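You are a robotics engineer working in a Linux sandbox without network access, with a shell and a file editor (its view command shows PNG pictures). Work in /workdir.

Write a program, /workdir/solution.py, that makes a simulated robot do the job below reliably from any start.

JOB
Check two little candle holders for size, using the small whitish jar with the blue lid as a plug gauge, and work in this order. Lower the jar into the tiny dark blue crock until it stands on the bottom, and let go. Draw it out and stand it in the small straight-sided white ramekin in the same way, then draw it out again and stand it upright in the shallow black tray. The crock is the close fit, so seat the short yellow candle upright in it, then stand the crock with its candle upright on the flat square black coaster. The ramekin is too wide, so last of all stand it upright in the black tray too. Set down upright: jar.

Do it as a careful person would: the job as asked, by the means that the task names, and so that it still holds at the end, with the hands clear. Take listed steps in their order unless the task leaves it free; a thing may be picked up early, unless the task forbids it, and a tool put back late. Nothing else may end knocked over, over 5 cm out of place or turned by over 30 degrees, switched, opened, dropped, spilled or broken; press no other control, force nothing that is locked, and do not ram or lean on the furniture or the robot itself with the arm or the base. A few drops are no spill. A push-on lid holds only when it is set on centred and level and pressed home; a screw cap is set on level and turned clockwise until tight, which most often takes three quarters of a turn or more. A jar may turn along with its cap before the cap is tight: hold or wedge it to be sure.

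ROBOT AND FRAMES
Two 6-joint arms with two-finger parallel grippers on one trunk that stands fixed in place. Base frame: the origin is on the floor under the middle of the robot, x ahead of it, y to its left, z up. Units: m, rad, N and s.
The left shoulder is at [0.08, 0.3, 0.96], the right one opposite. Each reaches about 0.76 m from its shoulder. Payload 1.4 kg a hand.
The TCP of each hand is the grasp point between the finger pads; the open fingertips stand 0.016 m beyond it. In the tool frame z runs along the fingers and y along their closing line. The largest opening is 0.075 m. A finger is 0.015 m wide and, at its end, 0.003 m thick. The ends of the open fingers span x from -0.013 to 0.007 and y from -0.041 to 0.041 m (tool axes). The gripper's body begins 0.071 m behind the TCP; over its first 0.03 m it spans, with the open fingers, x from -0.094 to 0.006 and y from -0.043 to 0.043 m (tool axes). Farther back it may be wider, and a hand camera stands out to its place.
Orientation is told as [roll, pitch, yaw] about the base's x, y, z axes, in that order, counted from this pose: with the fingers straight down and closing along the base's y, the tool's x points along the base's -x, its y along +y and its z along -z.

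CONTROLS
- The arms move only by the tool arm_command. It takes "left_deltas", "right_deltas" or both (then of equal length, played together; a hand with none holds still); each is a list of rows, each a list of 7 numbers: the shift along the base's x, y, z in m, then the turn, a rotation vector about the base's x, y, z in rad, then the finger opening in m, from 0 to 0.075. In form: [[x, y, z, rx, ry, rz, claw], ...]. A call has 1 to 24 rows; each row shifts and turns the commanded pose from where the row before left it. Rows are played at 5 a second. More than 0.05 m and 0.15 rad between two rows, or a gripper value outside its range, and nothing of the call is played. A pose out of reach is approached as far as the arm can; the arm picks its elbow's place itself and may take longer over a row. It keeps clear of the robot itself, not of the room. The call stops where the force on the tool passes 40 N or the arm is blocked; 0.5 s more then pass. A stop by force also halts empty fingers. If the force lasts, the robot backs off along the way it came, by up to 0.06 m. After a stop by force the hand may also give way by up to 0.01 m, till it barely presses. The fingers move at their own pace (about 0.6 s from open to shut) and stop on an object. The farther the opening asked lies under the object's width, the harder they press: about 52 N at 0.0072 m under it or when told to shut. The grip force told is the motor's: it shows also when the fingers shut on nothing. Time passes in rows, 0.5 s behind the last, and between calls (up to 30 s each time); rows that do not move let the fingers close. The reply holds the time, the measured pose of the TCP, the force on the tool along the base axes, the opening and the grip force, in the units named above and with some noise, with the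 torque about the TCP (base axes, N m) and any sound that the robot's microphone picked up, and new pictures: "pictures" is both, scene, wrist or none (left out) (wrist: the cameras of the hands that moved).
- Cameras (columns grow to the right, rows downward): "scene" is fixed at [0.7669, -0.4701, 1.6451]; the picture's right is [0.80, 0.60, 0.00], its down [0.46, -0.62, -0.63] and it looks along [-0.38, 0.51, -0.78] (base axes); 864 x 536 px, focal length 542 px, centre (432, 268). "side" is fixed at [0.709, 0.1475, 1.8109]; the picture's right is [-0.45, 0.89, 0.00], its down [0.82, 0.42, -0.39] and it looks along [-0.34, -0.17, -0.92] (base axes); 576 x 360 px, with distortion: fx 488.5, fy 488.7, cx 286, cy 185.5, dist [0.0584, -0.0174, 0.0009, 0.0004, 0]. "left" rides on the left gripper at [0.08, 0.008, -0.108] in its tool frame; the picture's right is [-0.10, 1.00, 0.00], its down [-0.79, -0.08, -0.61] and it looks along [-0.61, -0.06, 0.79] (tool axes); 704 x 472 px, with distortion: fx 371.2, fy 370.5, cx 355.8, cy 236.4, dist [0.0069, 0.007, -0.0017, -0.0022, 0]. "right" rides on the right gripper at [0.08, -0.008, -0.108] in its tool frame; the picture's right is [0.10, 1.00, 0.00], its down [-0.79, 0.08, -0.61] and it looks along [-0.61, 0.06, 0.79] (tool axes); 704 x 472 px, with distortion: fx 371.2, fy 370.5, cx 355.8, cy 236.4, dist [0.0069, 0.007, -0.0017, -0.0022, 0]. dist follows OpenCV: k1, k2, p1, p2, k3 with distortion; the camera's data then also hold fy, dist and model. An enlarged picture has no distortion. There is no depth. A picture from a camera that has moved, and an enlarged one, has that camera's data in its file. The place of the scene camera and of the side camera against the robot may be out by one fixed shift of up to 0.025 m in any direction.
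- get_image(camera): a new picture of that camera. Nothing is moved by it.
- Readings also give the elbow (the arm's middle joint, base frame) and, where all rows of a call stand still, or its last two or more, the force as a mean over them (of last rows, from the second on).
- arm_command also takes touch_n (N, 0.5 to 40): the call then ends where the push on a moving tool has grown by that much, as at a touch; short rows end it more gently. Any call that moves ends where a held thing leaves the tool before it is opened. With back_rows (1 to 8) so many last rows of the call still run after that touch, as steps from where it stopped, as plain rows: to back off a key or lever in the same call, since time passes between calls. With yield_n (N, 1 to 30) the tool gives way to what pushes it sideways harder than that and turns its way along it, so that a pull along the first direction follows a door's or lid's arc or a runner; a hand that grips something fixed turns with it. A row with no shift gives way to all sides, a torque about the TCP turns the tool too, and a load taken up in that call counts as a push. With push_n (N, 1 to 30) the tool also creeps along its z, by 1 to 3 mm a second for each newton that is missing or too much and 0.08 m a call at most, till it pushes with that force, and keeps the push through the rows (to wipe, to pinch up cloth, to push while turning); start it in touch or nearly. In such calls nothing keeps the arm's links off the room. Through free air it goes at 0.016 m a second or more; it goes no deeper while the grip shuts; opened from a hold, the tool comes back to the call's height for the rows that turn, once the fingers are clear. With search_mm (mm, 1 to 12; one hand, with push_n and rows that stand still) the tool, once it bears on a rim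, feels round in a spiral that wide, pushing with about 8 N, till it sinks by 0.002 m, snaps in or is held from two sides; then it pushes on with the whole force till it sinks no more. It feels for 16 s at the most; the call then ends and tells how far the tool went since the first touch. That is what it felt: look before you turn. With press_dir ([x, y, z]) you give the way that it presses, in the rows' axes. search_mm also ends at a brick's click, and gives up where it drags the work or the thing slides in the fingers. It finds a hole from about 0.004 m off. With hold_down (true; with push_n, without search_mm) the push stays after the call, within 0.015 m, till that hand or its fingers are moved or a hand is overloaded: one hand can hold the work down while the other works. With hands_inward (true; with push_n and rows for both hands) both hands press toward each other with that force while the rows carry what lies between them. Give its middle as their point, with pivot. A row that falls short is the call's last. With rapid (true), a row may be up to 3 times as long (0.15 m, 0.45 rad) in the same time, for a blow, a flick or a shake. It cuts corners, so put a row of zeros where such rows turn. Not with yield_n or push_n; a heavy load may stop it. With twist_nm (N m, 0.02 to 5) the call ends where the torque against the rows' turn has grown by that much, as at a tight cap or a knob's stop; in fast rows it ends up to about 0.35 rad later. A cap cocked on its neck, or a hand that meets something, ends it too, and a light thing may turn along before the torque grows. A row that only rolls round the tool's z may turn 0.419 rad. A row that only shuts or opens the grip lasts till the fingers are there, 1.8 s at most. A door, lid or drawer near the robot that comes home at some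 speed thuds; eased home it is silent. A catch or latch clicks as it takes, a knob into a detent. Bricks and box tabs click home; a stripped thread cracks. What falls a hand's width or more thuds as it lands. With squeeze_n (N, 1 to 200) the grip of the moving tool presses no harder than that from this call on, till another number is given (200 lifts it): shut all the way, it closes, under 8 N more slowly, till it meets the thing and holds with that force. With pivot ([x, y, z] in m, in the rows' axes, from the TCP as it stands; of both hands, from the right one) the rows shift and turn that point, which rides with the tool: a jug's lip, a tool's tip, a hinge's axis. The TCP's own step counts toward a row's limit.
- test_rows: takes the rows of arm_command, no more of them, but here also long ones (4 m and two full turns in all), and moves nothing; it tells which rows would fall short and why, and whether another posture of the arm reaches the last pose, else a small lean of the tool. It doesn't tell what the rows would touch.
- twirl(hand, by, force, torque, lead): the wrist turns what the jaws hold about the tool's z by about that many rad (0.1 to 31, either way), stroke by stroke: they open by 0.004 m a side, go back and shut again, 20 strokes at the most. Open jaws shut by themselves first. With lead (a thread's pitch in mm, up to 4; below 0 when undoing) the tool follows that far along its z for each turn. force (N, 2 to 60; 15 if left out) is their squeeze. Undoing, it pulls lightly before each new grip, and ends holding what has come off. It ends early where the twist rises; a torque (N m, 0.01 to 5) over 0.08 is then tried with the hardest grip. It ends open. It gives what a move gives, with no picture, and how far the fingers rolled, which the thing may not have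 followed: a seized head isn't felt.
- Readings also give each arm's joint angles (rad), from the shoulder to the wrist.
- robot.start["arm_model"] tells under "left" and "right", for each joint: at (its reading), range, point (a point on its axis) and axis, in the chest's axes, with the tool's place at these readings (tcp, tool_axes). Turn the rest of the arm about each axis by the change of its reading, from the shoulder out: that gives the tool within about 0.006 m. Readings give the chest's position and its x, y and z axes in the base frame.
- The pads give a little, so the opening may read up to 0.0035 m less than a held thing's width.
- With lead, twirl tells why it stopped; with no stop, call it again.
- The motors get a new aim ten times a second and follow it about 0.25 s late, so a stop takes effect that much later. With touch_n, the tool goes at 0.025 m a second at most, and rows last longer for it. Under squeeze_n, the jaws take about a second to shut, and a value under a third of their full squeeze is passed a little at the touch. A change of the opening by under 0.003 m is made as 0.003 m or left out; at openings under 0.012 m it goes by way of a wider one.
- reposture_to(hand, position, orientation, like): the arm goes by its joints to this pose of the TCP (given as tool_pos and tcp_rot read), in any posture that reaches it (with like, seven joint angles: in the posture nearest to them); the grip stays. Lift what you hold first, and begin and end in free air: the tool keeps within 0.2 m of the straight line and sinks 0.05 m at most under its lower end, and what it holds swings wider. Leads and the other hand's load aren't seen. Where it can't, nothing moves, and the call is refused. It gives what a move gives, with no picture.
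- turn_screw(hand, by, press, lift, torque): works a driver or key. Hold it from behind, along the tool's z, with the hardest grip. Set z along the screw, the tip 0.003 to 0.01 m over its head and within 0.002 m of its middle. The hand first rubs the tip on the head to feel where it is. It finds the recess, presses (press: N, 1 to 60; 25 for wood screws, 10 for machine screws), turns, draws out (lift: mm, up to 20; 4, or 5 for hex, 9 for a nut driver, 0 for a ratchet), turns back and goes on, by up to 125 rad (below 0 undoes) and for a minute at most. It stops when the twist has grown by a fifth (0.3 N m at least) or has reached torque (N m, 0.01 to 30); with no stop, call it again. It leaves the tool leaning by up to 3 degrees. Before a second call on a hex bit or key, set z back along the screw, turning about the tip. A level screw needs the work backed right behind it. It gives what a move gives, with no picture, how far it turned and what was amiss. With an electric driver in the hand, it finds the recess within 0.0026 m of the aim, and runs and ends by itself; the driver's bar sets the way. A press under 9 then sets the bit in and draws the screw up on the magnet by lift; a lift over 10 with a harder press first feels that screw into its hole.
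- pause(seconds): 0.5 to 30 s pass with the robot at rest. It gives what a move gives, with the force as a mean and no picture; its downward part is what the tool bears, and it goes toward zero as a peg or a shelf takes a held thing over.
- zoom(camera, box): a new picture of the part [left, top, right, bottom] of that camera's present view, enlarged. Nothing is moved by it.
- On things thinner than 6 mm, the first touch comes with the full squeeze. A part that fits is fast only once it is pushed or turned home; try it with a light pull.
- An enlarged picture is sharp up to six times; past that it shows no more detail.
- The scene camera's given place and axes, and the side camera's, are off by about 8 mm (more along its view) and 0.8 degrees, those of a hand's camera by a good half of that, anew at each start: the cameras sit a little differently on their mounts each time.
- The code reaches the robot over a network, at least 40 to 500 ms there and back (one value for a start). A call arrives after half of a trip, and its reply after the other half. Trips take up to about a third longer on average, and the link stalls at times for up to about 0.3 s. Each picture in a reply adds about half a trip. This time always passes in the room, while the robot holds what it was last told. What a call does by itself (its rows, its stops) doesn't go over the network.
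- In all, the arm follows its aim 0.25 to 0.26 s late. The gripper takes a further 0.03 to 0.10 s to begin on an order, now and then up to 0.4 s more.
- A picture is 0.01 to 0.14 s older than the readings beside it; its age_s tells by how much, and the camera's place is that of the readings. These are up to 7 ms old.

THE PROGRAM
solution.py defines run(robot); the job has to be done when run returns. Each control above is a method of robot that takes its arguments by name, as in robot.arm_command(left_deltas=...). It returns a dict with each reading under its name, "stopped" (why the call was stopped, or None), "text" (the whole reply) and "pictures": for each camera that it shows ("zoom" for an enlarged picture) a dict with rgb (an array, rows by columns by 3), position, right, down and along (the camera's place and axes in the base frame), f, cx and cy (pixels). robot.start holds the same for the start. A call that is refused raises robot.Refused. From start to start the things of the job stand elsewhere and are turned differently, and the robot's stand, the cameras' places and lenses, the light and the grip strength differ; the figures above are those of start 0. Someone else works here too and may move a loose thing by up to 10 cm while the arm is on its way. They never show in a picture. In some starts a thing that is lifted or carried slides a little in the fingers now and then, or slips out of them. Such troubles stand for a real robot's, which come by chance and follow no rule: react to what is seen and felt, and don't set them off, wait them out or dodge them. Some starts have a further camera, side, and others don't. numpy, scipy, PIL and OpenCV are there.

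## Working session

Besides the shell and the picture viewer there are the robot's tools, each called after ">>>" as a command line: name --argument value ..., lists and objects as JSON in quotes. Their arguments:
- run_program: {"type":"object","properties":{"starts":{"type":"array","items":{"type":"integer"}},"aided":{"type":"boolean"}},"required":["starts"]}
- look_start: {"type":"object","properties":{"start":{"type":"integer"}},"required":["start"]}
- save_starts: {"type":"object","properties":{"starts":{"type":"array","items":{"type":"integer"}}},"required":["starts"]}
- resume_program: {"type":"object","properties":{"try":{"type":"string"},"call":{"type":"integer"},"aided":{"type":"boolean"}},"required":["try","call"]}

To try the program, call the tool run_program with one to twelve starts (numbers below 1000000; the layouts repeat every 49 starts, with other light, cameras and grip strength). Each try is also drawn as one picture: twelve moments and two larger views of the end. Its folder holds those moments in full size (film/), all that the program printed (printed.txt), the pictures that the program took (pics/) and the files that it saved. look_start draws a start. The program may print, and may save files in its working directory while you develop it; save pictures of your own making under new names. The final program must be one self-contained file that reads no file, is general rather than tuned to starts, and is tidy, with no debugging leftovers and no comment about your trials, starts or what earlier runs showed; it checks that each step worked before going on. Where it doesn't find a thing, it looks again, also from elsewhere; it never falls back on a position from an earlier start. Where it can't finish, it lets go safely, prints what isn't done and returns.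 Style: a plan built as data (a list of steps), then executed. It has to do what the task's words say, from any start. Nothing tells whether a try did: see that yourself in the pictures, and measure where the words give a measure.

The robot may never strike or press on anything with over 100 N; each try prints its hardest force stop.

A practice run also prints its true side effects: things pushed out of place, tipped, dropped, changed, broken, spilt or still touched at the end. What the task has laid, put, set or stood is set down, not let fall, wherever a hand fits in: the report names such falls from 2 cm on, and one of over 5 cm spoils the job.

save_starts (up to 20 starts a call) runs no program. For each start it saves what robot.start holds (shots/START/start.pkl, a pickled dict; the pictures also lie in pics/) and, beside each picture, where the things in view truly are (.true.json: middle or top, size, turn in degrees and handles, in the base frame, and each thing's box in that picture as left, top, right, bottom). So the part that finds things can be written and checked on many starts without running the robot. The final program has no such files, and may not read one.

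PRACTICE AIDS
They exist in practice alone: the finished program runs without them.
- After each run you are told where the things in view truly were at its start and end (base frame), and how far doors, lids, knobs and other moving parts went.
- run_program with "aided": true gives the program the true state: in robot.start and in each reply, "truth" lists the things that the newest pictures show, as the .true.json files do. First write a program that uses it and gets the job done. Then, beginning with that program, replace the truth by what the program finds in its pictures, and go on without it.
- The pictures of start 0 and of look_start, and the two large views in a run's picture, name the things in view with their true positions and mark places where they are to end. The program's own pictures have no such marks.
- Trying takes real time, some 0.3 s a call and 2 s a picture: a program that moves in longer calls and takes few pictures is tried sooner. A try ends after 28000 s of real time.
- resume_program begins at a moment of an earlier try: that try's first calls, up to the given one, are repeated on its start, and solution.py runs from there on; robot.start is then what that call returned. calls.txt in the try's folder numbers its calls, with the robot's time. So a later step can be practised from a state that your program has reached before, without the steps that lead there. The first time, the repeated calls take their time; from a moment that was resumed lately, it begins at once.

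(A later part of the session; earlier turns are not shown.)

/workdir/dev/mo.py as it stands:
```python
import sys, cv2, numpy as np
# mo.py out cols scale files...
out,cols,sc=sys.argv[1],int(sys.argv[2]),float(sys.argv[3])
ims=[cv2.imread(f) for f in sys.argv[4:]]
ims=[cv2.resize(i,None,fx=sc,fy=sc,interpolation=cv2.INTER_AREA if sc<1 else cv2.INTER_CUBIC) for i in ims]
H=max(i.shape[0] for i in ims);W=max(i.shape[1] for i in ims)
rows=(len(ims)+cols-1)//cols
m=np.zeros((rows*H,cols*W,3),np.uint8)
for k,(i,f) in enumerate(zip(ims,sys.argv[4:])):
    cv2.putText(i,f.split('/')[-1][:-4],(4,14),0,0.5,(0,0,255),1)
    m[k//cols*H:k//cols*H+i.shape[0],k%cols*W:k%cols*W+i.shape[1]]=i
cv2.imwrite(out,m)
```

```bash
cd /workdir; cat src/6_work.py; cat dev/rs.sh; cat dev/drop.py; cat dev/build.sh
```

```text
# ---------------------------------------------------------------- doing the job

PARKING_TURNS = np.radians([70, 35, 0, 100])
WIDTHS = {'jar': (0.04, 0.044), 'candle': (0.037, 0.042), 'crock': (0.052, 0.058), 'ramekin': (0.065, 0.0735)}
ROUNDS, ATTEMPTS = 40, 9


class Worker:
    def __init__(self, robot):
        self.robot, self.hands = robot, [Hand(robot, side) for side in ('left', 'right')]
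        self.bench = Bench(robot, self.hands)
        self.planner, self.made = Planner(self.bench, self.hands), set()
        self.bench.watch(self.bench.first_view, self.bench.camera, SURE)

    def hand_with(self, name):
        return next((hand for hand in self.hands if name in hand.load), None)

    # ---- getting about

    @staticmethod
    def aloft(hand, heading, distance, height, tilt=0.5):
        position = [*hand.base[:2] + distance * np.array([np.cos(heading), np.sin(heading)]), TABLE + height]
        return stance(frame(position), heading, seat_for(tilt, 0))

    def parking(self, hand, choice):
        """A pose out of the way, over the table if the hand is loaded; the first choice hides least of the things."""
        eye, places = self.bench.camera[:3, 3], [place[:3, 3] for place in self.bench.places.values()]
        rays = unit(np.array([[0.5, 0, TABLE]] + places) - eye)
        if hand.load:
            poses = [stance(frame([*spot[:2], TABLE + 0.045]), np.arctan2(*(spot - hand.base)[1::-1]), hand.load[hand.held])
                     for spot in self.planner.spots(hand.held, None)]
            poses = [pose for pose in poses if hand.posture(pose).spare > 0.02
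                     and self.planner.clearance(pose, self.planner.body(hand), ()) > 0.02] or [hand.pose]
        else:
            poses = [self.aloft(hand, angle * np.sign(hand.base[1]), 0.25, 0.17) for angle in PARKING_TURNS]

        def hiding(tool):
            return ramp(np.linalg.norm(np.cross(hand.limbs(tool)[:, None] - eye, rays), axis=-1).min(0), 0.16, 0.04).sum()

        return sorted(poses, key=hiding)[choice * len(poses) // len(PARKING_TURNS)]

    def travel(self, hand, end):
        for _ in range(2):
            if hand.follow(self.planner.route(hand, end)):
                return
        raise Setback(f'the {hand.side} hand was stopped on its way')

    def park(self, hand, choice=0):
        if hand.parked != choice:
            self.travel(hand, self.parking(hand, choice))
            hand.parked = choice

    def get_ready(self):
        """Lifts the hands over the table's edge and maps the table."""
        for hand in self.hands:
            hand.follow([shifted(hand.pose, UP * max(TABLE + 0.11 - hand.pose[2, 3], 0)), self.parking(hand, 0)])
            hand.parked = 0
        self.bench.places.clear()
        self.survey()
        view = self.bench.scene_view()
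        self.bench.level_camera(view)
        self.planner.find_table_spots(view)

    def viewpoints(self):
        """Pictures of the table with their cameras' poses: past the arms in several postures, then from the hands."""
        for choice in range(3):
            for hand in self.hands:
                with suppress(Setback):
                    self.park(hand, choice)
            yield self.bench.scene_view(), self.bench.camera
        for hand in self.hands:
            self.park(hand)
        for hand in [hand for hand in self.hands if not hand.load]:
            for heading in np.radians([20, -15, -50]) * np.sign(hand.base[1]):
                with suppress(Setback):
                    self.travel(hand, self.aloft(hand, heading, 0.28, 0.15, tilt=0.25))
                yield hand.view(), hand.pose @ hand.mount
            self.park(hand)

    def survey(self):
        """Finds every thing that is not in a hand; for what stays hidden, looks again from elsewhere."""
        missing = [name for name in SURE if not self.hand_with(name)]
        for view, camera in self.viewpoints():
            missing = self.bench.watch(view, camera, missing, anywhere=True)
            if not missing:
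                return
        for name in missing:
            if name not in self.bench.refuted:
                raise self.bench.missed(name)

    def take_bearings(self, hand, name):
        """A first look from well above the things, to learn how far the hand's readings are out."""
        x, y = self.bench.places[name][:2, 3] - hand.base[:2]
        self.travel(hand, self.aloft(hand, np.arctan2(y, x), np.clip(np.hypot(x, y) - 0.15, 0.25, 0.42), 0.14))
        self.bench.watch(self.bench.scene_view(), self.bench.camera, list(self.bench.places))
        self.bench.look(hand, None)

    def arrive(self, hand, tool, name):
        """Goes to a pose near the named thing, and makes sure that the thing is still there."""
        bench = self.bench
        expected = bench.places.get(name)
        self.travel(hand, tool)
        bench.watch(bench.scene_view(), bench.camera, list(bench.places))
        if name and np.linalg.norm((bench.places[name] - expected)[:2, 3]) > 0.02:
            raise Setback(f'the {name} has been moved')
        bench.look(hand, name)

    # ---- taking and setting down

    def pick_up(self, hand, name, seat):
        bench, planner = self.bench, self.planner
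        heading = planner.heading(hand, name, bench.places[name], seat)

        def short_of_it(back, up):
            place = bench.places[name]
            return stood_off(stance(place, planner.heading(hand, name, place, seat, heading), seat), back, up)

        self.arrive(hand, short_of_it(0.06, 0.045), name)
        hand.go(short_of_it(0.025, 0.015))
        bench.look(hand, name)
        hand.go(short_of_it(0, 0), within=0.002)
        (narrowest, widest), up = WIDTHS[name], 0
        for tries_left in 3, 2, 1, 0:
            bench.look(hand, name)
            hand.go(short_of_it(0, up), within=0.001)
            hand.grip(0)
            if narrowest - 0.003 * (not tries_left) < hand.opening < widest:
                break
            if not tries_left or hand.opening < EMPTY:
                raise Setback(f'the fingers did not close on the {name}')
            up += 0.002 if hand.opening >= widest else -0.002
            hand.grip(OPEN)
        group, seat = bench.group(name), inverse(hand.pose) @ bench.places[name]
        seat[1, 3] -= apply(seat, UP * GRIP_HEIGHTS[name][0])[1]
        hand.load = {other: seat @ offset for other, offset in group.items()}
        for other in group:
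            del bench.places[other]
        self.draw_out(hand)

    def drop_to_rest(self, hand):
        """The shift that brings the load down onto what is under it."""
        place = hand.pose @ hand.load[hand.held]
        return (self.bench.rested(hand.held, place) - place)[:3, 3]

    def draw_out(self, hand):
        """Lifts the load straight up until it is clear of what it was in or on."""
        name, start = hand.held, hand.pose
        rise = self.drop_to_rest(hand)[2] + self.bench.depth(name, start @ hand.load[name]) + 0.018
        for _ in range(10):
            risen = hand.pose[2, 3] - start[2, 3]
            if risen > rise - 0.003:
                return
            hand.follow([shifted(start, UP * min(risen + 0.015, rise + 0.002))], stride=0.012)
        raise Setback(f'the {name} does not come free')

    def set_down(self, hand, move):
        bench, planner, name, holder = self.bench, self.planner, hand.held, move.holder

        def goal():
            return planner.goal(holder, move.spot) @ move.attitude

        heading, depth = planner.heading(hand, name, goal(), hand.load[name]), bench.depth(name, goal())

        def above_it(up):
            return shifted(stance(goal(), heading, hand.load[name]), UP * up)

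        outlook = planner.outlook(hand, above_it(depth + 0.013), holder)
        self.arrive(hand, shifted(above_it(depth + 0.013), outlook), holder)
        hand.go(shifted(above_it(depth + 0.011), 0.45 * outlook))
        bench.look(hand, holder, close=True)
        for up in (depth + 0.005, depth - 0.012) if holder in SNUG else (0.012,):
            hand.go(above_it(up), touch_n=TOUCH)
            bench.look(hand, holder, close=True)
        fingertips = apply(above_it(0), FINGER_POINTS)[:, 2].min()
        drop = max(bench.level(holder) + depth + 0.001 - fingertips, 0) if holder in SNUG else 0
        if holder == 'crock':
            hand.go(above_it(0.022), within=0.002, touch_n=TOUCH)
        if drop > 0.003:
            hand.go(above_it(drop), within=0.002, touch_n=TOUCH)
        else:
            hand.follow([above_it(0.005)], stride=0.004, touch_n=TOUCH)
            hand.lower_onto(goal()[2, 3] + drop)
        self.let_go(hand)
        bench.look(hand, name, loose=True, close=True)
        place, rested = bench.places[name], bench.rested(name, bench.places[name])
        if bench.holder(name, place) != holder or not alike(place, goal()) or abs((place - rested)[2, 3]) > 0.006:
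            raise bench.missed(name)
        bench.put(bench.group(name), rested)
        for other in bench.group(name) if holder else ():
            bench.refuted.pop(other, None)

    def let_go(self, hand):
        """Opens the fingers and draws them back; what they held is taken to be under them."""
        start, name, load, hand.load = hand.pose, hand.held, hand.load, {}
        if load:
            group = {other: inverse(load[name]) @ seat for other, seat in load.items()}
            self.bench.put(group, self.bench.rested(name, start @ load[name]))
        hand.grip(OPEN)
        if not hand.follow([stood_off(start, 0.01, 0.02), stood_off(start, 0.055, 0.045)], stride=0.012):
            hand.rear()

    def get_rid(self, hand):
        """Frees the hand without a look; a load that it still has is first lowered onto the table by touch."""
        with suppress(Setback):
            if hand.laden:
                self.draw_out(hand)
                self.park(hand)
                hand.follow([shifted(hand.pose, self.drop_to_rest(hand))], stride=0.005, touch_n=TOUCH)
        self.bench.refuted.update({name: [] for name in hand.load})
        self.let_go(hand)

    # ---- the steps

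    def errand(self, step, put_aside):
        """The step itself, or what has to be stood on the table first: a thing in hand, or one that has toppled."""
        for hand in self.hands:
            if hand.load and (put_aside or hand.held != step.thing):
                return Step(hand.held, None)
        for name in step.onto, step.thing:
            if name in self.bench.places and not upright(self.bench.places[name]):
                return Step(name, None)
        return step

    def carry_out(self, step, put_aside):
        """Makes moves until the step is done."""
        for _ in range(7):
            if self.holds_good(step) and SHAPES[step.thing].height < SHAPES[step.onto].height - SHAPES[step.onto].floor:
                return
            move = self.planner.next_move(self.errand(step, put_aside))
            hand = move.grip.hand
            self.park(next(other for other in self.hands if other is not hand))
            if not hand.looks:
                self.take_bearings(hand, move.name)
                continue
            if not hand.load:
                self.pick_up(hand, move.name, move.grip.seat)
            self.set_down(hand, move)
            if move.holder:
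                return
            if self.bench.unsteady(move.name) and upright(move.attitude):
                self.survey()
        raise Setback(f'the {step.thing} gets no nearer to the {step.onto}')

    def holds_good(self, step):
        """Whether the step's thing stands upright where the step puts it."""
        if self.hand_with(step.thing):
            return step.onto in self.hand_with(step.thing).load
        place = self.bench.places.get(step.thing)
        return place is not None and upright(place) and self.bench.holder(step.thing, place) == step.onto

    def pending(self, plan):
        """The steps not yet made, after those whose result has to last but has come undone."""
        lasting = {step.thing: step for step in plan}.values()
        return [step for step in plan if step not in self.made or (step in lasting and not self.holds_good(step))]

    def recover(self, failures):
        """Gets the hands clear, with what they still hold, and maps the table afresh."""
        for hand in self.hands:
            if hand.laden and failures % 4:
                self.draw_out(hand)
            elif hand.load or hand.order != OPEN or self.planner.clearance(hand.pose, FINGER_POINTS, ()) < 0.02:
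                self.get_rid(hand)
            if failures % 3 == 0 and not hand.load:
                hand.forget_bearings()
        self.survey()

    def work(self, plan):
        """Goes through the plan, and checks at its end that all of it still holds; returns what is not done."""
        failures = 0
        for _ in range(ROUNDS):
            self.planner.whim, self.bench.leniency = max(failures - 1, 0), 0.03 * failures
            try:
                if self.planner.table_spots is None:
                    self.get_ready()
                elif failures:
                    self.recover(failures)
                elif not self.pending(plan):
                    self.survey()
                if not self.pending(plan):
                    break
                step = self.pending(plan)[0]
                self.carry_out(step, put_aside=failures % 3 == 0)
                self.made.add(step)
                failures = 0
            except (Setback, self.robot.Refused) as trouble:
                print(f'Setback: {trouble}.')
                failures += 1
                if failures == ATTEMPTS:
                    break
        return self.pending(plan)

    def stand_down(self):
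        """Sets down whatever is still in a hand, and gets the hands clear."""
        for hand in self.hands:
            with suppress(Setback, self.robot.Refused):
                if hand.load or hand.order != OPEN:
                    self.get_rid(hand)
                self.park(hand)


def run(robot):
    worker = Worker(robot)
    undone = worker.work(PLAN)
    worker.stand_down()
    for step in undone:
        print(f'Not done: standing the {step.thing} in or on the {step.onto}.')
#!/bin/bash
# brief recovery story of runs
for d in /workdir/runs/$1*/; do echo "== $(basename $d)"; awk '/^DROP|^SETBACK/{p=1} p' $d/dbg.txt | grep -E '^(DROP|SETBACK|HUNT|MOVE|RECOV|UPRIGHT|Traceback|.*Error)' | cut -c1-${2:-130} | head -${3:-24}; done


# ======== development: open the fingers during a carry, to practise finding and standing up a fallen thing
_cmd=Hand.command
def _command(h,rows,**o):
    st=_D.drop; rng=st['rng']
    if h.load and h.held==st['what'] and not st['done'] and len(rows)>=20 and h.laden:
        st['carry']+=1
        if st['carry']>=st['at']:
            k=int(rng.integers(3,17)); rows=np.array(rows)[:k+2]; w=h.opening+0.006
            d=[[*map(float,r),0.0 if i<k else w] for i,r in enumerate(rows)]
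            h.take_readings(h.robot.arm_command(**{h.side+'_deltas':d})); st['done']=1
            _say('DROP',h.held,'row',k,_f((h.pose@h.load[h.held])[:3,3],1000,0))
            return _cmd(h,np.zeros((5,6)))
    return _cmd(h,rows,**o)
Hand.command=_command
_co=Worker.carry_out
def _carry(s,step,put_aside):
    st=_D.drop
    if st['done']==1:
        st['done']=2
        if all(t.get('tilt',0)<8 for t in _D.truth.values()) and st['tries']<4: st.update(done=0,tries=st['tries']+1); _say('UPRIGHT, again')
    _co(s,step,put_aside)
    if st['done']: _say('RECOVERED'); raise SystemExit
Worker.carry_out=_carry
_run2=run
def run(robot):
    rng=np.random.default_rng(int(abs(robot.start['left_tool_pos'][0])*1e6)+_SEED)
    _D.drop=dict(rng=rng,what=_WHAT[rng.integers(len(_WHAT))],done=0,carry=0,tries=0); _D.drop['at']=rng.choice([1,1,2,2,3]) if _D.drop['what']=='jar' else 1
    try: _run2(robot)
    except SystemExit: print('recovered')
#!/bin/bash
cd /workdir
if [ "$1" = final ]; then cat src/[0-9]_*.py > solution.py; else cat src/[0-9]_*.py dev/hook.py > solution.py; fi
if [ "$1" = knock -o "$1" = drop ]; then cat dev/$1.py >> solution.py; echo "_WHAT='$2'.split(','); _SEED=${3:-0}" >> solution.py; fi
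python -m py_compile solution.py && wc -l solution.py
```

```bash
cd /workdir; dev/rs.sh 029_start56 170 60; dev/rs.sh 029_start55 170 60; cat dev/hook.py
```

```text
== 029_start56
DROP jar row 3 [573 21 964]
SETBACK c103 the jar has slipped out of the fingers
HUNT c110 jar 0.50 [758 46 910] [-0.30 -0.89 -0.35] true [487 48 917] 180
HUNT c115 jar 0.50 [758 46 910] [-0.30 -0.89 -0.35] true [487 48 917] 180
HUNT c120 jar 0.54 [758 47 914] [-0.30 -0.83 -0.46] true [487 48 917] 180
HUNT c126 jar 0.46 [759 46 911] [-0.38 -0.85 -0.38] true [487 48 917] 180
HUNT c129 jar 0.49 [759 46 911] [-0.33 -0.87 -0.35] true [487 48 917] 180
SETBACK c129 no hand can move the jar
HUNT c134 jar 0.49 [758 46 910] [-0.30 -0.89 -0.35] true [487 48 917] 180
HUNT c139 jar 0.47 [759 46 911] [-0.38 -0.84 -0.38] true [487 48 917] 180
HUNT c144 jar 0.52 [758 47 914] [-0.30 -0.83 -0.46] true [487 48 917] 180
HUNT c149 jar 0.54 [758 47 914] [-0.30 -0.83 -0.46] true [487 48 917] 180
HUNT c152 jar 0.47 [750 33 914] [-0.02 -0.87 -0.49] true [487 48 917] 180
MOVE left ramekin > None [550 75 880] tilt 40 effort 1.2 
HUNT c156 jar 0.52 [758 47 914] [-0.30 -0.83 -0.46] true [487 48 917] 180
HUNT c173 jar 0.52 [758 47 914] [-0.30 -0.84 -0.46] true [487 48 917] 180
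SETBACK c174 the ramekin is not where it should be
HUNT c178 jar 0.60 [753 48 917] [0.07 -0.80 -0.60] true [487 48 917] 180
MOVE left ramekin > None [525 225 880] tilt 34 effort 0.0 
SETBACK c181 the ramekin is not where it should be
HUNT c188 ramekin 0.99 [458 251 899] [-0.00 0.01 1.00] true [466 233 897] 0
HUNT c189 jar 0.80 [752 47 918] [0.11 -0.75 -0.66] true [487 48 917] 180
SETBACK c189 no hand can move the jar
HUNT c191 ramekin 0.99 [458 251 899] [-0.00 0.01 1.00] true [466 233 897] 0
HUNT c193 jar 0.82 [752 47 918] [0.10 -0.75 -0.65] true [487 48 917] 180
SETBACK c193 no hand can move the jar
HUNT c195 ramekin 0.99 [458 251 899] [-0.00 0.01 1.00] true [466 233 897] 0
HUNT c196 jar 0.83 [751 48 919] [0.10 -0.73 -0.68] true [487 48 917] 180
SETBACK c196 no hand can move the jar
HUNT c198 ramekin 0.99 [458 251 899] [-0.00 0.01 1.00] true [466 233 897] 0
HUNT c199 jar 0.87 [751 47 919] [0.08 -0.72 -0.69] true [487 48 917] 180
SETBACK c199 no hand can move the jar
HUNT c201 ramekin 0.99 [458 251 899] [-0.00 0.01 1.00] true [466 233 897] 0
HUNT c202 jar 0.87 [751 48 919] [0.09 -0.72 -0.69] true [487 48 917] 180
SETBACK c202 no hand can move the jar
== 029_start55
DROP jar row 6 [494 -44 914]
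SETBACK c30 the jar has slipped out of the fingers
HUNT c36 jar 0.86 [489 -44 917] [-0.00 -0.00 1.00] true [483 -56 917] 0
UPRIGHT, again
MOVE right jar > crock [0 0 0] tilt 35 effort 0.1 
DROP jar row 10 [502 -62 922]
SETBACK c61 the jar has slipped out of the fingers
HUNT c67 jar 0.90 [498 -61 917] [-0.00 -0.00 1.00] true [492 -73 917] 0
UPRIGHT, again
MOVE right jar > crock [0 0 0] tilt 50 effort 0.9 
DROP jar row 15 [503 -92 954]
SETBACK c90 the jar has slipped out of the fingers
HUNT c96 jar 0.84 [500 -89 917] [0.00 -0.01 1.00] true [494 -100 917] 0
UPRIGHT, again
MOVE right jar > crock [0 0 0] tilt 45 effort 0.5 
MOVE right jar > crock [0 0 0] tilt 45 effort 1.2 
DROP jar row 4 [502 -84 938]
SETBACK c125 the jar has slipped out of the fingers
HUNT c132 jar 0.70 [515 -101 921] [0.36 -0.45 0.82] true [507 -112 920] 37
MOVE right jar > None [500 -75 880] tilt 50 effort 2.1 
SETBACK c159 the jar is not where it should be
SETBACK c178 the candle is not where it should be
HUNT c180 candle 0.97 [464 -154 900] [-0.93 -0.37 -0.01] true [458 -166 900] 90
MOVE right jar > None [425 25 880] tilt 48 effort 0.0 
SETBACK c187 the right hand was held up
HUNT c190 candle 0.98 [464 -154 900] [-0.93 -0.37 -0.00] true [458 -166 900] 90
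SETBACK c190 no hand can move the jar
HUNT c197 candle 0.98 [464 -154 900] [-0.93 -0.37 -0.01] true [458 -166 900] 90
HUNT c198 jar 0.97 [411 -44 902] [0.81 0.59 0.02] true [404 -56 901] 90
MOVE left jar > None [400 75 880] tilt 110 effort 19.4 LYING
MOVE right jar > None [400 75 880] tilt 130 effort 17.8 LYING
MOVE left jar > None [400 50 880] tilt 50 effort 5.6 
SETBACK c261 the left hand was held up


# ======== development harness (not part of the final file)
import os, pickle, time, traceback
_NAME={'miniature jar':'jar','miniature blue crock':'crock','ramekin':'ramekin','votive candle':'candle','slate coaster':'coaster','black drip tray':'tray'}
class _D: log=None; n=0; truth={}; pic=None; calls=0; t=0; last=None; worker=None
def _say(*a): print(*a,file=_D.log,flush=True)
def _f(v,k=1000,d=1): return '['+' '.join('%.*f'%(d,x*k) for x in np.ravel(v))+']'
class _Robot:
    def __init__(s,r): s.r=r; s.start=r.start; s.Refused=r.Refused; s.note(r.start)
    def note(s,a):
        for t in a.get('truth') or []:
            if t['name'] in _NAME and 'centre' in t: _D.truth[_NAME[t['name']]]=dict(t,call=_D.calls)
    def __getattr__(s,k):
        def f(**kw):
            a=getattr(s.r,k)(**kw); _D.calls+=1; s.note(a)
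            if k=='get_image': _D.pic=a['pictures'][kw['camera']]
            if k=='zoom': z=a['pictures']['zoom']; pickle.dump(z,open('looks/z%03d.pkl'%_D.calls,'wb')); cv2.imwrite('looks/z%03d.jpg'%_D.calls,z['rgb'][...,::-1])
            if k=='arm_command':
                h='left' if 'left_deltas' in kw else 'right'; rows=np.array(kw[h+'_deltas']); p=np.array(a[h+'_tool_pos'])
                _say('  c%d t%.0f %s n%d d%s got%s F%s o%.1f g%.0f %s'%(_D.calls,a['time_s'],h[0],len(rows),_f(rows[:,:3].sum(0)),_f(p-_D.last.get(h,p)),_f(a[h+'_ft_force'],1,0),a[h+'_opening']*1000,a[h+'_grip_force'],' '.join(filter(None,[str(a['stopped'] or ''),str(a.get('sound') or '')]))))
                _D.last[h]=p
                if 'reach' in a['text'] or a['stopped']: _say('  TEXT',a['text'][:300].replace('\n',' | '))
                pickle.dump((_D.calls,h,rows,{q:w for q,w in kw.items() if 'deltas' not in q},{q:w for q,w in a.items() if q not in('pictures','truth')}),_D.moves); _D.moves.flush()
            return a
        return f
def _wrap(cls,name,before=None,after=None):
    old=getattr(cls,name)
    def new(s,*a,**k):
        c=before(s,*a,**k) if before else None
        try: r=old(s,*a,**k)
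        except Setback as e:
            if after: after(s,c,e,*a,**k)
            raise
        if after: after(s,c,r,*a,**k)
        return r
    setattr(cls,name,new)
def _state(o): return pickle.dumps({k:v for k,v in o.__dict__.items() if k not in('robot','hands','last_view','first_view')})
_match=match
def match(view,items,k):
    r=_match(view,items,k); _D.seen=(view,items); return r
def _look0(b,hand,name,**k): return _state(b),_state(hand),hand.pose,dict(hand.load),time.process_time()
def _look1(b,c,r,hand,name,**k):
    _D.n+=1; pickle.dump((c[0],c[1],_D.pic,name,k,dict(_D.truth)),open('looks/%03d.pkl'%_D.n,'wb'))
    view,items=_D.seen; im=_D.pic['rgb'][...,::-1].copy(); txt=[]
    for j,(sh,p) in enumerate(items):
        n=[q for q in SHAPES if SHAPES[q] is sh]
        if not n: continue
        m=_match(view,items,j); txt.append('%s %.2f/%.1f'%(n[0][:3],*m[:2]))
        for u in outline(view,items,j,110)[1]:
            if np.abs(u).max()<3000: cv2.circle(im,tuple(np.round(u*16).astype(int)),14,(0,0,255),-1,cv2.LINE_AA,4)
    im=im[::-1,::-1].copy(); cv2.putText(im,'%d %s'%(_D.n,name),(5,22),0,.8,(0,0,255),2); cv2.imwrite('looks/%03d.jpg'%_D.n,im)
    tw=twist_between(c[2],hand.pose); out='L%d c%d %s %s: %s | jump%s%s'%(_D.n,_D.calls,hand.side[0],name,' '.join(txt),_f(tw[:3]),_f(tw[3:],57.3))
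    if hand.load:
        n=next(iter(hand.load)); sl=twist_between(c[3][n],hand.load[n]); P=hand.pose@hand.load[n]
        out+=' slip%s lean%.1f'%(_f(apply(hand.load[n],UP*SHAPES[n].height)-apply(c[3][n],UP*SHAPES[n].height)),lean(P)*57.3)
        if name and all(_D.truth.get(q,{}).get('call')==_D.calls for q in (n,name)):
            est=apply(P,SHAPES[n].middle)-apply(b.places[name],SHAPES[name].middle); tr=np.array(_D.truth[n]['centre'])-_D.truth[name]['centre']
            out+=' rel%s true%s'%(_f(est),_f(tr,1000,0))
    if name in b.places and (k.get('loose') or name in b.refuted): out+=' z%.1f lean%.1f'%((b.places[name][2,3]-TABLE)*1000,lean(b.places[name])*57.3)
    _say(out,'%.1fs'%(time.process_time()-c[4]),'FAIL %s'%r if isinstance(r,Setback) else '')
_wrap(Bench,'look',_look0,_look1)
def _watch1(b,c,r,view,camera,names,**k):
    moved=['%s%s'%(n,_f((b.places[n]-c[n])[:2,3],1000,0)) for n in b.places if n in c and np.abs(b.places[n]-c[n]).max()>1e-6]
    _say('W%d c%d unseen %s moved %s'%(_D.w,_D.calls,r,moved),'maperr '+' '.join(n[:3]+_f(apply(b.places[n],SHAPES[n].middle)[:2]-_D.truth[n]['centre'][:2],1000,0) for n in b.places if n in _D.truth),*['%s axis%s truetilt %s'%(n,_f(b.places[n][:3,2],1,2),_D.truth.get(n,{}).get('tilt')) for n in b.refuted if n in b.places])
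def _watch0(b,view,camera,names,**k):
    _D.w+=1; pickle.dump((_state(b),_D.pic,view.blocked,camera,list(names),k,dict(_D.truth),_D.calls),open('looks/w%03d.pkl'%_D.w,'wb')); return dict(b.places)
_wrap(Bench,'watch',_watch0,_watch1)
def _move1(p,c,m,step):
    z=inverse(m.grip.seat)[:3,2] if not isinstance(m,Setback) else 0
    if not isinstance(m,Setback): _say('MOVE',m.grip.hand.side,m.name,'>',m.holder,_f(m.spot,1000,0),'tilt %.0f effort %.1f'%(np.arctan2(z[0],-z[2])*57.3,m.effort),'' if upright(m.attitude) else 'LYING')
_wrap(Planner,'next_move',None,_move1)
_wrap(Bench,'hunt',None,lambda b,c,r,n,leads:_say('HUNT c%d'%_D.calls,n,'%.2f'%r[0],*([_f(apply(r[1],SHAPES[n].middle),1000,0),_f(r[1][:3,2],1,2)] if r[0] else []),'true',_f(_D.truth.get(n,{}).get('centre',0),1000,0),_D.truth.get(n,{}).get('tilt')))
_init=Setback.__init__
def _setback(s,*a): _init(s,*a); _say('SETBACK c%d'%_D.calls,*a)
Setback.__init__=_setback
_run=run
def run(robot):
    os.makedirs('looks',exist_ok=True); _D.log=open('dbg.txt','w'); _D.moves=open('moves.pkl','wb'); pickle.dump({q:w for q,w in robot.start.items() if q!='truth'},_D.moves); _D.n=_D.calls=_D.w=0; _D.pic=robot.start['pictures']['scene']; _D.truth={}; _D.last={}
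    try: _run(_Robot(robot))
    except Exception: _say(traceback.format_exc()); raise
```

```bash
cd /workdir; dev/rs.sh 029_start50 170 60; dev/rs.sh 029_start59 170 40; dev/rs.sh 029_start52 170 40; ls runs | tail -20; ls runs/029_start56 runs/029_start56/film
```

```text
== 029_start50
DROP jar row 4 [638 -125 977]
SETBACK c84 the jar has slipped out of the fingers
HUNT c90 jar 0.88 [643 -128 917] [-0.00 0.00 1.00] true [639 -120 917] 0
UPRIGHT, again
MOVE right jar > ramekin [0 0 0] tilt 60 effort 2.9 
DROP jar row 12 [583 -69 964]
SETBACK c115 the jar has slipped out of the fingers
HUNT c121 jar 0.83 [574 -78 917] [0.00 0.01 1.00] true [571 -71 917] 0
UPRIGHT, again
MOVE right jar > ramekin [0 0 0] tilt 55 effort 1.6 
DROP jar row 4 [560 -90 920]
SETBACK c142 the jar has slipped out of the fingers
HUNT c148 jar 0.87 [559 -92 917] [-0.00 -0.00 1.00] true [556 -86 917] 0
UPRIGHT, again
MOVE right jar > ramekin [0 0 0] tilt 55 effort 2.7 
MOVE right jar > ramekin [0 0 0] tilt 55 effort 1.4 
DROP jar row 9 [572 -80 955]
SETBACK c171 the jar has slipped out of the fingers
HUNT c177 jar 0.90 [550 -141 902] [-0.18 -0.98 0.03] true [548 -135 901] 90
MOVE right jar > None [525 -175 880] tilt -50 effort 4.4 
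SETBACK c208 the right hand was held up
SETBACK c226 the candle is not where it should be
HUNT c228 candle 0.36 [480 -120 904] [0.19 -0.96 0.19] true [478 -113 905] 0
HUNT c232 candle 0.51 [477 -95 912] [-0.12 0.69 0.72] true [478 -113 905] 0
SETBACK c246 the coaster is not where it should be
HUNT c248 candle 0.16 [479 -76 912] [-0.23 0.55 0.80] true [478 -113 905] 0
HUNT c252 candle 0.16 [477 -55 910] [-0.15 -0.84 -0.52] true [478 -113 905] 0
HUNT c256 candle 0.17 [472 -76 912] [0.00 0.64 0.77] true [478 -113 905] 0
HUNT c260 candle 0.00 true [478 -113 905] 0
HUNT c263 candle 0.36 [575 -231 906] [-0.02 -0.07 1.00] true [478 -113 905] 0
SETBACK c265 no hand can move the jar
HUNT c274 candle 0.86 [480 -119 905] [-0.00 0.01 1.00] true [478 -113 905] 0
HUNT c275 jar 0.90 [541 -176 917] [-0.00 -0.00 1.00] true [540 -168 917] 0
MOVE right jar > ramekin [0 0 0] tilt 55 effort 4.5 
RECOVERED
== 029_start59
DROP jar row 8 [605 55 949]
SETBACK c111 the jar has slipped out of the fingers
HUNT c117 jar 0.92 [545 28 902] [-1.00 0.09 0.01] true [543 15 901] 90
MOVE left candle > None [475 150 880] tilt 30 effort 0.5 
SETBACK c126 the candle is not where it should be
HUNT c132 candle 0.92 [448 134 905] [0.01 -0.01 1.00] true [444 119 905] 0
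HUNT c133 jar 0.93 [545 28 901] [-1.00 0.09 0.01] true [543 15 901] 90
MOVE left jar > None [475 25 880] tilt -40 effort 3.5 
HUNT c137 candle 0.35 [456 111 908] [0.08 -0.92 0.38] true [444 119 905] 0
HUNT c154 candle 0.62 [448 133 905] [0.01 0.00 1.00] true [444 119 905] 0
SETBACK c172 the jar does not go down
HUNT c178 candle 0.97 [447 133 905] [0.01 -0.00 1.00] true [444 119 905] 0
MOVE left jar > None [500 175 880] tilt 39 effort 1.2 
HUNT c181 candle 0.37 [439 104 901] [0.02 1.00 0.04] true [444 119 905] 0
HUNT c201 candle 0.94 [447 134 905] [0.01 -0.00 1.00] true [444 119 905] 0
HUNT c202 jar 0.85 [501 173 917] [0.01 -0.00 1.00] true [497 159 917] 0
MOVE left jar > ramekin [0 0 0] tilt 40 effort 1.2 
RECOVERED
== 029_start52
DROP jar row 15 [613 -30 985]
SETBACK c82 the jar has slipped out of the fingers
HUNT c88 jar 0.90 [643 -80 917] [0.00 0.01 1.00] true [636 -64 917] 0
UPRIGHT, again
MOVE left jar > ramekin [0 0 0] tilt 60 effort 4.4 
MOVE left jar > ramekin [0 0 0] tilt 60 effort 2.2 
HUNT c97 jar 0.45 [765 -35 913] [-0.05 -0.90 -0.44] true [636 -64 917] 0
DROP jar row 13 [567 34 920]
SETBACK c117 the jar has slipped out of the fingers
HUNT c123 jar 0.90 [575 26 917] [-0.00 0.00 1.00] true [569 41 917] 0
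UPRIGHT, again
MOVE left jar > ramekin [0 0 0] tilt 40 effort 1.1 
HUNT c130 jar 0.45 [765 -35 913] [-0.04 -0.90 -0.43] true [569 41 917] 0
DROP jar row 10 [559 111 959]
SETBACK c148 the jar has slipped out of the fingers
HUNT c154 jar 0.88 [543 99 917] [-0.00 0.01 1.00] true [537 114 917] 0
UPRIGHT, again
MOVE left jar > ramekin [0 0 0] tilt 55 effort 1.3 
MOVE left jar > ramekin [0 0 0] tilt 45 effort 1.5 
DROP jar row 11 [532 97 919]
SETBACK c179 the jar has slipped out of the fingers
HUNT c185 jar 0.90 [526 100 917] [-0.00 0.00 1.00] true [520 115 917] 0
UPRIGHT, again
MOVE left jar > ramekin [0 0 0] tilt 50 effort 0.8 
HUNT c190 jar 0.50 [440 98 901] [1.00 0.06 -0.01] true [520 115 917] 0
SETBACK c190 the jar has been moved
HUNT c194 jar 0.90 [526 100 917] [-0.00 0.01 1.00] true [520 115 917] 0
MOVE left jar > ramekin [0 0 0] tilt 45 effort 2.0 
HUNT c198 jar 0.44 [524 103 919] [-0.05 0.08 1.00] true [520 115 917] 0
DROP jar row 3 [508 119 925]
SETBACK c220 the jar has slipped out of the fingers
HUNT c226 jar 0.87 [512 108 917] [-0.00 0.00 1.00] true [506 122 917] 0
MOVE left jar > ramekin [0 0 0] tilt 50 effort 1.2 
MOVE left jar > ramekin [0 0 0] tilt 40 effort 3.2 
HUNT c233 jar 0.34 [513 48 913] [0.31 0.85 -0.43] true [506 122 917] 0
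RECOVERED
027_start30
027_start31
027_start33
027_start36
027_start37
027_start38
027_start39
028_start30
029_start50
029_start51
029_start52
029_start53
029_start54
029_start55
029_start56
029_start57
029_start58
029_start59
029_start60
029_start61
runs/029_start56:
calls.txt
dbg.txt
film
film.png
looks
moves.pkl
pics
printed.txt
solution.py

runs/029_start56/film:
00_0s.png
01_44s.png
02_75s.png
03_96s.png
04_140s.png
05_185s.png
06_233s.png
07_315s.png
08_421s.png
09_460s.png
10_532s.png
11_594s.png
```

View /workdir/runs/029_start56/film.png

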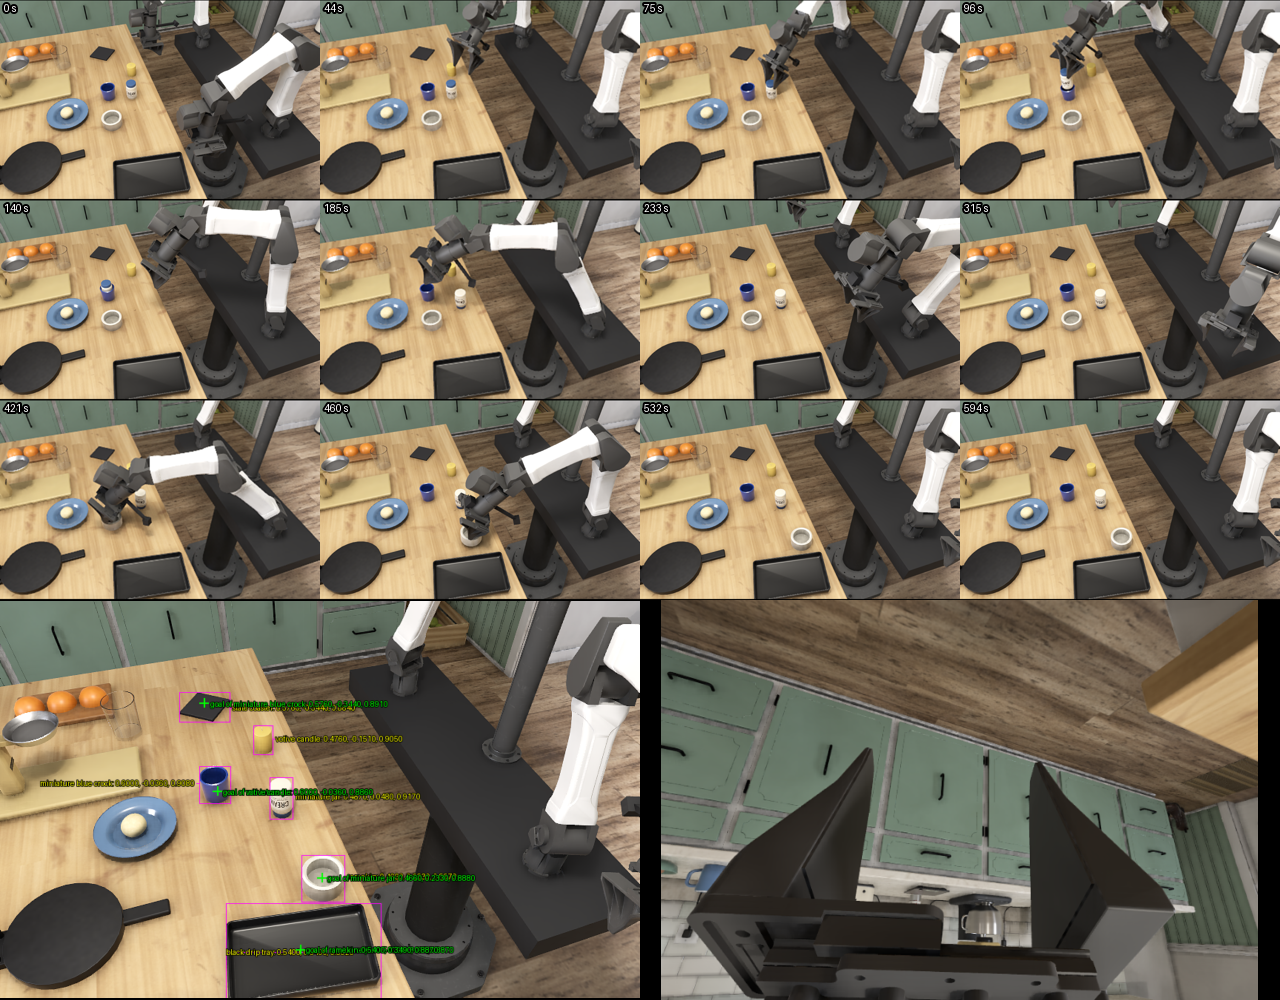

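```bash
cd /workdir; ls runs/029_start56/looks | tr '\n' ' ' | cut -c1-1500; echo; grep -v '^  c' runs/029_start56/dbg.txt | sed -n '/^DROP/,$p' | cut -c1-220 | head -60
```

```text
001.jpg 001.pkl 002.jpg 002.pkl 003.jpg 003.pkl 004.jpg 004.pkl 005.jpg 005.pkl 006.jpg 006.pkl 007.jpg 007.pkl 008.jpg 008.pkl 009.jpg 009.pkl 010.jpg 010.pkl 011.jpg 011.pkl 012.jpg 012.pkl 013.jpg 013.pkl 014.jpg 014.pkl 015.jpg 015.pkl 016.jpg 016.pkl 017.jpg 017.pkl 018.jpg 018.pkl 019.jpg 019.pkl w001.pkl w002.pkl w003.pkl w004.pkl w005.pkl w006.pkl w007.pkl w008.pkl w009.pkl w010.pkl w011.pkl w012.pkl w013.pkl w014.pkl w015.pkl w016.pkl w017.pkl w018.pkl w019.pkl w020.pkl w021.pkl w022.pkl w023.pkl w024.pkl w025.pkl w026.pkl z109.jpg z109.pkl z110.jpg z110.pkl z114.jpg z114.pkl z115.jpg z115.pkl z119.jpg z119.pkl z120.jpg z120.pkl z126.jpg z126.pkl z129.jpg z129.pkl z133.jpg z133.pkl z134.jpg z134.pkl z138.jpg z138.pkl z139.jpg z139.pkl z143.jpg z143.pkl z144.jpg z144.pkl z149.jpg z149.pkl z152.jpg z152.pkl z155.jpg z155.pkl z156.jpg z156.pkl z172.jpg z172.pkl z173.jpg z173.pkl z177.jpg z177.pkl z178.jpg z178.pkl z188.jpg z188.pkl z189.jpg z189.pkl z191.jpg z191.pkl z192.jpg z192.pkl z193.jpg z193.pkl z195.jpg z195.pkl z196.jpg z196.pkl z198.jpg z198.pkl z199.jpg z199.pkl z201.jpg z201.pkl z202.jpg z202.pkl 

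DROP jar row 3 [573 21 964]
SETBACK c103 the jar has slipped out of the fingers
HUNT c110 jar 0.50 [758 46 910] [-0.30 -0.89 -0.35] true [487 48 917] 180
W8 c110 unseen ['jar'] moved [] maperr ram[-7 16] cro[-9 16] can[-8 15] tra[-6 19] coa[-8 14] jar[87 -26] jar axis[-0.00 -0.00 1.00] truetilt 180
HUNT c115 jar 0.50 [758 46 910] [-0.30 -0.89 -0.35] true [487 48 917] 180
W9 c115 unseen ['jar'] moved [] maperr ram[-7 16] cro[-9 16] can[-8 15] tra[-6 19] coa[-8 14] jar[87 -26] jar axis[-0.00 -0.00 1.00] truetilt 180
HUNT c120 jar 0.54 [758 47 914] [-0.30 -0.83 -0.46] true [487 48 917] 180
W10 c120 unseen ['jar'] moved [] maperr ram[-7 16] cro[-9 16] can[-8 15] tra[-6 19] coa[-8 14] jar[87 -26] jar axis[-0.00 -0.00 1.00] truetilt 180
HUNT c126 jar 0.46 [759 46 911] [-0.38 -0.85 -0.38] true [487 48 917] 180
W11 c126 unseen ['jar'] moved [] maperr ram[-7 16] cro[-9 16] can[-8 15] tra[-6 19] coa[-8 14] jar[87 -26] jar axis[-0.00 -0.00 1.00] truetilt 180
HUNT c129 jar 0.49 [759 46 911] [-0.33 -0.87 -0.35] true [487 48 917] 180
W12 c129 unseen [] moved ['jar[128 -16]'] maperr ram[-7 16] cro[-9 16] can[-8 15] tra[-6 19] coa[-8 14] jar[240 -15] jar axis[0.69 0.73 -0.01] truetilt 180
SETBACK c129 no hand can move the jar
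HUNT c134 jar 0.49 [758 46 910] [-0.30 -0.89 -0.35] true [487 48 917] 180
W13 c134 unseen ['jar'] moved [] maperr ram[-7 16] cro[-9 16] can[-8 15] tra[-6 19] coa[-8 14] jar[240 -15] jar axis[0.69 0.73 -0.01] truetilt 180
HUNT c139 jar 0.47 [759 46 911] [-0.38 -0.84 -0.38] true [487 48 917] 180
W14 c139 unseen ['jar'] moved [] maperr ram[-7 16] cro[-9 16] can[-8 15] tra[-6 19] coa[-8 14] jar[240 -15] jar axis[0.69 0.73 -0.01] truetilt 180
HUNT c144 jar 0.52 [758 47 914] [-0.30 -0.83 -0.46] true [487 48 917] 180
W15 c144 unseen ['jar'] moved [] maperr ram[-7 16] cro[-9 16] can[-8 15] tra[-6 19] coa[-8 14] jar[240 -15] jar axis[0.69 0.73 -0.01] truetilt 180
HUNT c149 jar 0.54 [758 47 914] [-0.30 -0.83 -0.46] true [487 48 917] 180
W16 c149 unseen ['jar'] moved [] maperr ram[-7 16] cro[-9 16] can[-8 15] tra[-6 19] coa[-8 14] jar[240 -15] jar axis[0.69 0.73 -0.01] truetilt 180
HUNT c152 jar 0.47 [750 33 914] [-0.02 -0.87 -0.49] true [487 48 917] 180
W17 c152 unseen [] moved ['jar[-18 74]'] maperr ram[-7 16] cro[-9 16] can[-8 15] tra[-6 19] coa[-8 14] jar[225 8] jar axis[0.75 -0.66 0.04] truetilt 180
MOVE left ramekin > None [550 75 880] tilt 40 effort 1.2 
HUNT c156 jar 0.52 [758 47 914] [-0.30 -0.83 -0.46] true [487 48 917] 180
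W18 c156 unseen ['candle', 'jar'] moved [] maperr ram[-7 16] cro[-9 16] can[-8 15] tra[-6 19] coa[-8 14] jar[225 8] jar axis[0.75 -0.66 0.04] truetilt 180
L15 c157 l ramekin: ram 0.97/1.0 cro 0.67/0.4 can 0.27/0.6 coa 0.07/1.0 jar 0.06/0.8 | jump[-1.2 2.5 1.5][0.5 -1.1 -0.5] 0.4s 
L16 c160 l ramekin: ram 0.89/1.0 cro 0.75/0.4 coa 0.75/0.9 jar 0.61/0.6 | jump[0.6 0.4 -0.3][0.0 -0.2 0.2] 0.3s 
L17 c164 l ramekin: ram 0.93/0.8 cro 0.85/0.4 coa 0.99/0.8 jar 0.68/0.5 | jump[0.3 0.1 0.1][-0.0 -0.1 -0.0] 0.3s 
HUNT c173 jar 0.52 [758 47 914] [-0.30 -0.84 -0.46] true [487 48 917] 180
W19 c173 unseen ['candle', 'jar'] moved [] maperr cro[-9 18] can[-8 15] tra[-6 19] coa[-8 13] jar[226 10] jar axis[0.79 -0.61 0.06] truetilt 180
SETBACK c174 the ramekin is not where it should be
L18 c174 l None: ram 0.21/0.8 cro 0.68/0.7 can 0.55/1.0 coa 0.12/0.7 jar 0.46/0.7 | jump[0.2 -0.6 0.3][-0.1 -0.1 -0.1] slip[0.0 0.0 0.0] lean0.2 0.3s FAIL the ramekin is not where it should be
HUNT c178 jar 0.60 [753 48 917] [0.07 -0.80 -0.60] true [487 48 917] 180
W20 c178 unseen [] moved ['jar[67 -3]'] maperr cro[-9 18] can[-8 15] tra[-6 19] coa[-8 13] jar[266 -0] jar axis[0.07 -0.80 -0.60] truetilt 180
MOVE left ramekin > None [525 225 880] tilt 34 effort 0.0 
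W21 c180 unseen [] moved [] maperr cro[-9 18] can[-8 15] tra[-6 19] coa[-8 13] jar[266 -0] jar axis[0.07 -0.80 -0.60] truetilt 180
SETBACK c181 the ramekin is not where it should be
L19 c181 l None: ram 0.34/0.8 cro 0.57/1.0 tra 0.86/0.5 jar 0.40/0.2 | jump[0.4 -0.0 -0.4][-0.0 -0.0 -0.0] slip[0.0 0.0 0.0] lean0.3 0.3s FAIL the ramekin is not where it should be
HUNT c188 ramekin 0.99 [458 251 899] [-0.00 0.01 1.00] true [466 233 897] 0
HUNT c189 jar 0.80 [752 47 918] [0.11 -0.75 -0.66] true [487 48 917] 180
W22 c189 unseen [] moved ['jar[-3 -2]', 'ramekin[-3 3]'] maperr cro[-9 18] can[-8 15] tra[-6 19] coa[-8 13] jar[265 -1] ram[-8 18] jar axis[0.11 -0.75 -0.66] truetilt 180 ramekin axis[0.00 0.00 1.00] truetilt 0
SETBACK c189 no hand can move the jar
HUNT c191 ramekin 0.99 [458 251 899] [-0.00 0.01 1.00] true [466 233 897] 0
HUNT c193 jar 0.82 [752 47 918] [0.10 -0.75 -0.65] true [487 48 917] 180
W23 c193 unseen [] moved ['jar[0 -0]', 'ramekin[-0 0]'] maperr cro[-9 18] can[-8 15] tra[-6 19] coa[-8 13] jar[265 -1] ram[-8 18] jar axis[0.10 -0.75 -0.65] truetilt 180 ramekin axis[0.00 0.00 1.00] truetilt 0
SETBACK c193 no hand can move the jar
HUNT c195 ramekin 0.99 [458 251 899] [-0.00 0.01 1.00] true [466 233 897] 0
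HUNT c196 jar 0.83 [751 48 919] [0.10 -0.73 -0.68] true [487 48 917] 180
W24 c196 unseen [] moved ['jar[-0 -0]', 'ramekin[0 0]'] maperr cro[-9 18] can[-8 15] tra[-6 19] coa[-8 13] jar[264 -0] ram[-8 18] jar axis[0.10 -0.73 -0.68] truetilt 180 ramekin axis[0.00 0.00 1.00] truetilt 0
SETBACK c196 no hand can move the jar
HUNT c198 ramekin 0.99 [458 251 899] [-0.00 0.01 1.00] true [466 233 897] 0
HUNT c199 jar 0.87 [751 47 919] [0.08 -0.72 -0.69] true [487 48 917] 180
W25 c199 unseen [] moved ['jar[1 -0]', 'ramekin[-0 0]'] maperr cro[-9 18] can[-8 15] tra[-6 19] coa[-8 13] jar[264 -1] ram[-8 18] jar axis[0.08 -0.72 -0.69] truetilt 180 ramekin axis[0.00 0.00 1.00] truetilt 0
SETBACK c199 no hand can move the jar
HUNT c201 ramekin 0.99 [458 251 899] [-0.00 0.01 1.00] true [466 233 897] 0
HUNT c202 jar 0.87 [751 48 919] [0.09 -0.72 -0.69] true [487 48 917] 180
W26 c202 unseen [] moved ['jar[-0 0]', 'ramekin[-0 -0]'] maperr cro[-9 18] can[-8 15] tra[-6 19] coa[-8 13] jar[264 -0] ram[-8 18] jar axis[0.09 -0.72 -0.69] truetilt 180 ramekin axis[0.00 0.00 1.00] truetilt 0
SETBACK c202 no hand can move the jar
```

```bash
cd /workdir; R=runs/029_start56/looks; python dev/mo.py /tmp/a.jpg 2 0.9 $R/016.jpg $R/017.jpg $R/018.jpg $R/019.jpg; sed -n '/^L16/,/^L19/p' runs/029_start56/dbg.txt | cut -c1-160
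```

```text
L16 c160 l ramekin: ram 0.89/1.0 cro 0.75/0.4 coa 0.75/0.9 jar 0.61/0.6 | jump[0.6 0.4 -0.3][0.0 -0.2 0.2] 0.3s 
  c161 t411 l n2 d[13.7 -13.0 -10.5] got[15.8 -14.3 -8.6] F[2 -2 1] o74.9 g0 
  c162 t412 l n1 d[3.1 -3.7 -5.3] got[3.5 -1.8 -6.9] F[-7 2 -1] o74.9 g0 
  c163 t413 l n1 d[-0.4 -1.9 1.6] got[0.1 -3.3 2.7] F[-7 3 -1] o74.9 g0 
L17 c164 l ramekin: ram 0.93/0.8 cro 0.85/0.4 coa 0.99/0.8 jar 0.68/0.5 | jump[0.3 0.1 0.1][-0.0 -0.1 -0.0] 0.3s 
  c165 t415 l n1 d[-0.6 1.4 -1.1] got[0.0 0.0 0.1] F[-2 0 0] o74.9 g0 
  c166 t416 l n1 d[-0.3 1.2 -0.6] got[-0.6 1.0 -0.2] F[-4 1 -1] o74.9 g0 
  c167 t418 l n6 d[0.0 0.0 0.0] got[0.6 0.3 0.0] F[-3 1 -1] o65.9 g34 
  c168 t420 l n2 d[0.1 -0.0 15.0] got[-5.0 1.4 5.5] F[-6 1 -2] o65.9 g34 
  c169 t421 l n2 d[5.2 -1.4 14.8] got[6.8 -1.6 17.4] F[10 -2 1] o65.5 g30 
  c170 t426 l n20 d[-73.9 -13.8 3.1] got[-71.5 -11.3 -2.3] F[2 0 -0] o65.5 g31 
HUNT c173 jar 0.52 [758 47 914] [-0.30 -0.84 -0.46] true [487 48 917] 180
W19 c173 unseen ['candle', 'jar'] moved [] maperr cro[-9 18] can[-8 15] tra[-6 19] coa[-8 13] jar[226 10] jar axis[0.79 -0.61 0.06] truetilt 180
SETBACK c174 the ramekin is not where it should be
L18 c174 l None: ram 0.21/0.8 cro 0.68/0.7 can 0.55/1.0 coa 0.12/0.7 jar 0.46/0.7 | jump[0.2 -0.6 0.3][-0.1 -0.1 -0.1] slip[0.0 0.0 0.0] lean0.2 0.3s FAIL the r
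  c175 t438 l n20 d[-83.1 47.1 24.3] got[-84.5 44.4 23.2] F[4 -2 -1] o65.5 g30 
HUNT c178 jar 0.60 [753 48 917] [0.07 -0.80 -0.60] true [487 48 917] 180
W20 c178 unseen [] moved ['jar[67 -3]'] maperr cro[-9 18] can[-8 15] tra[-6 19] coa[-8 13] jar[266 -0] jar axis[0.07 -0.80 -0.60] truetilt 180
MOVE left ramekin > None [525 225 880] tilt 34 effort 0.0 
  c179 t459 l n20 d[47.3 80.7 -19.0] got[43.0 79.9 -12.1] F[-6 0 -2] o65.5 g31 
W21 c180 unseen [] moved [] maperr cro[-9 18] can[-8 15] tra[-6 19] coa[-8 13] jar[266 -0] jar axis[0.07 -0.80 -0.60] truetilt 180
SETBACK c181 the ramekin is not where it should be
L19 c181 l None: ram 0.34/0.8 cro 0.57/1.0 tra 0.86/0.5 jar 0.40/0.2 | jump[0.4 -0.0 -0.4][-0.0 -0.0 -0.0] slip[0.0 0.0 0.0] lean0.3 0.3s FAIL the ramekin is no
```

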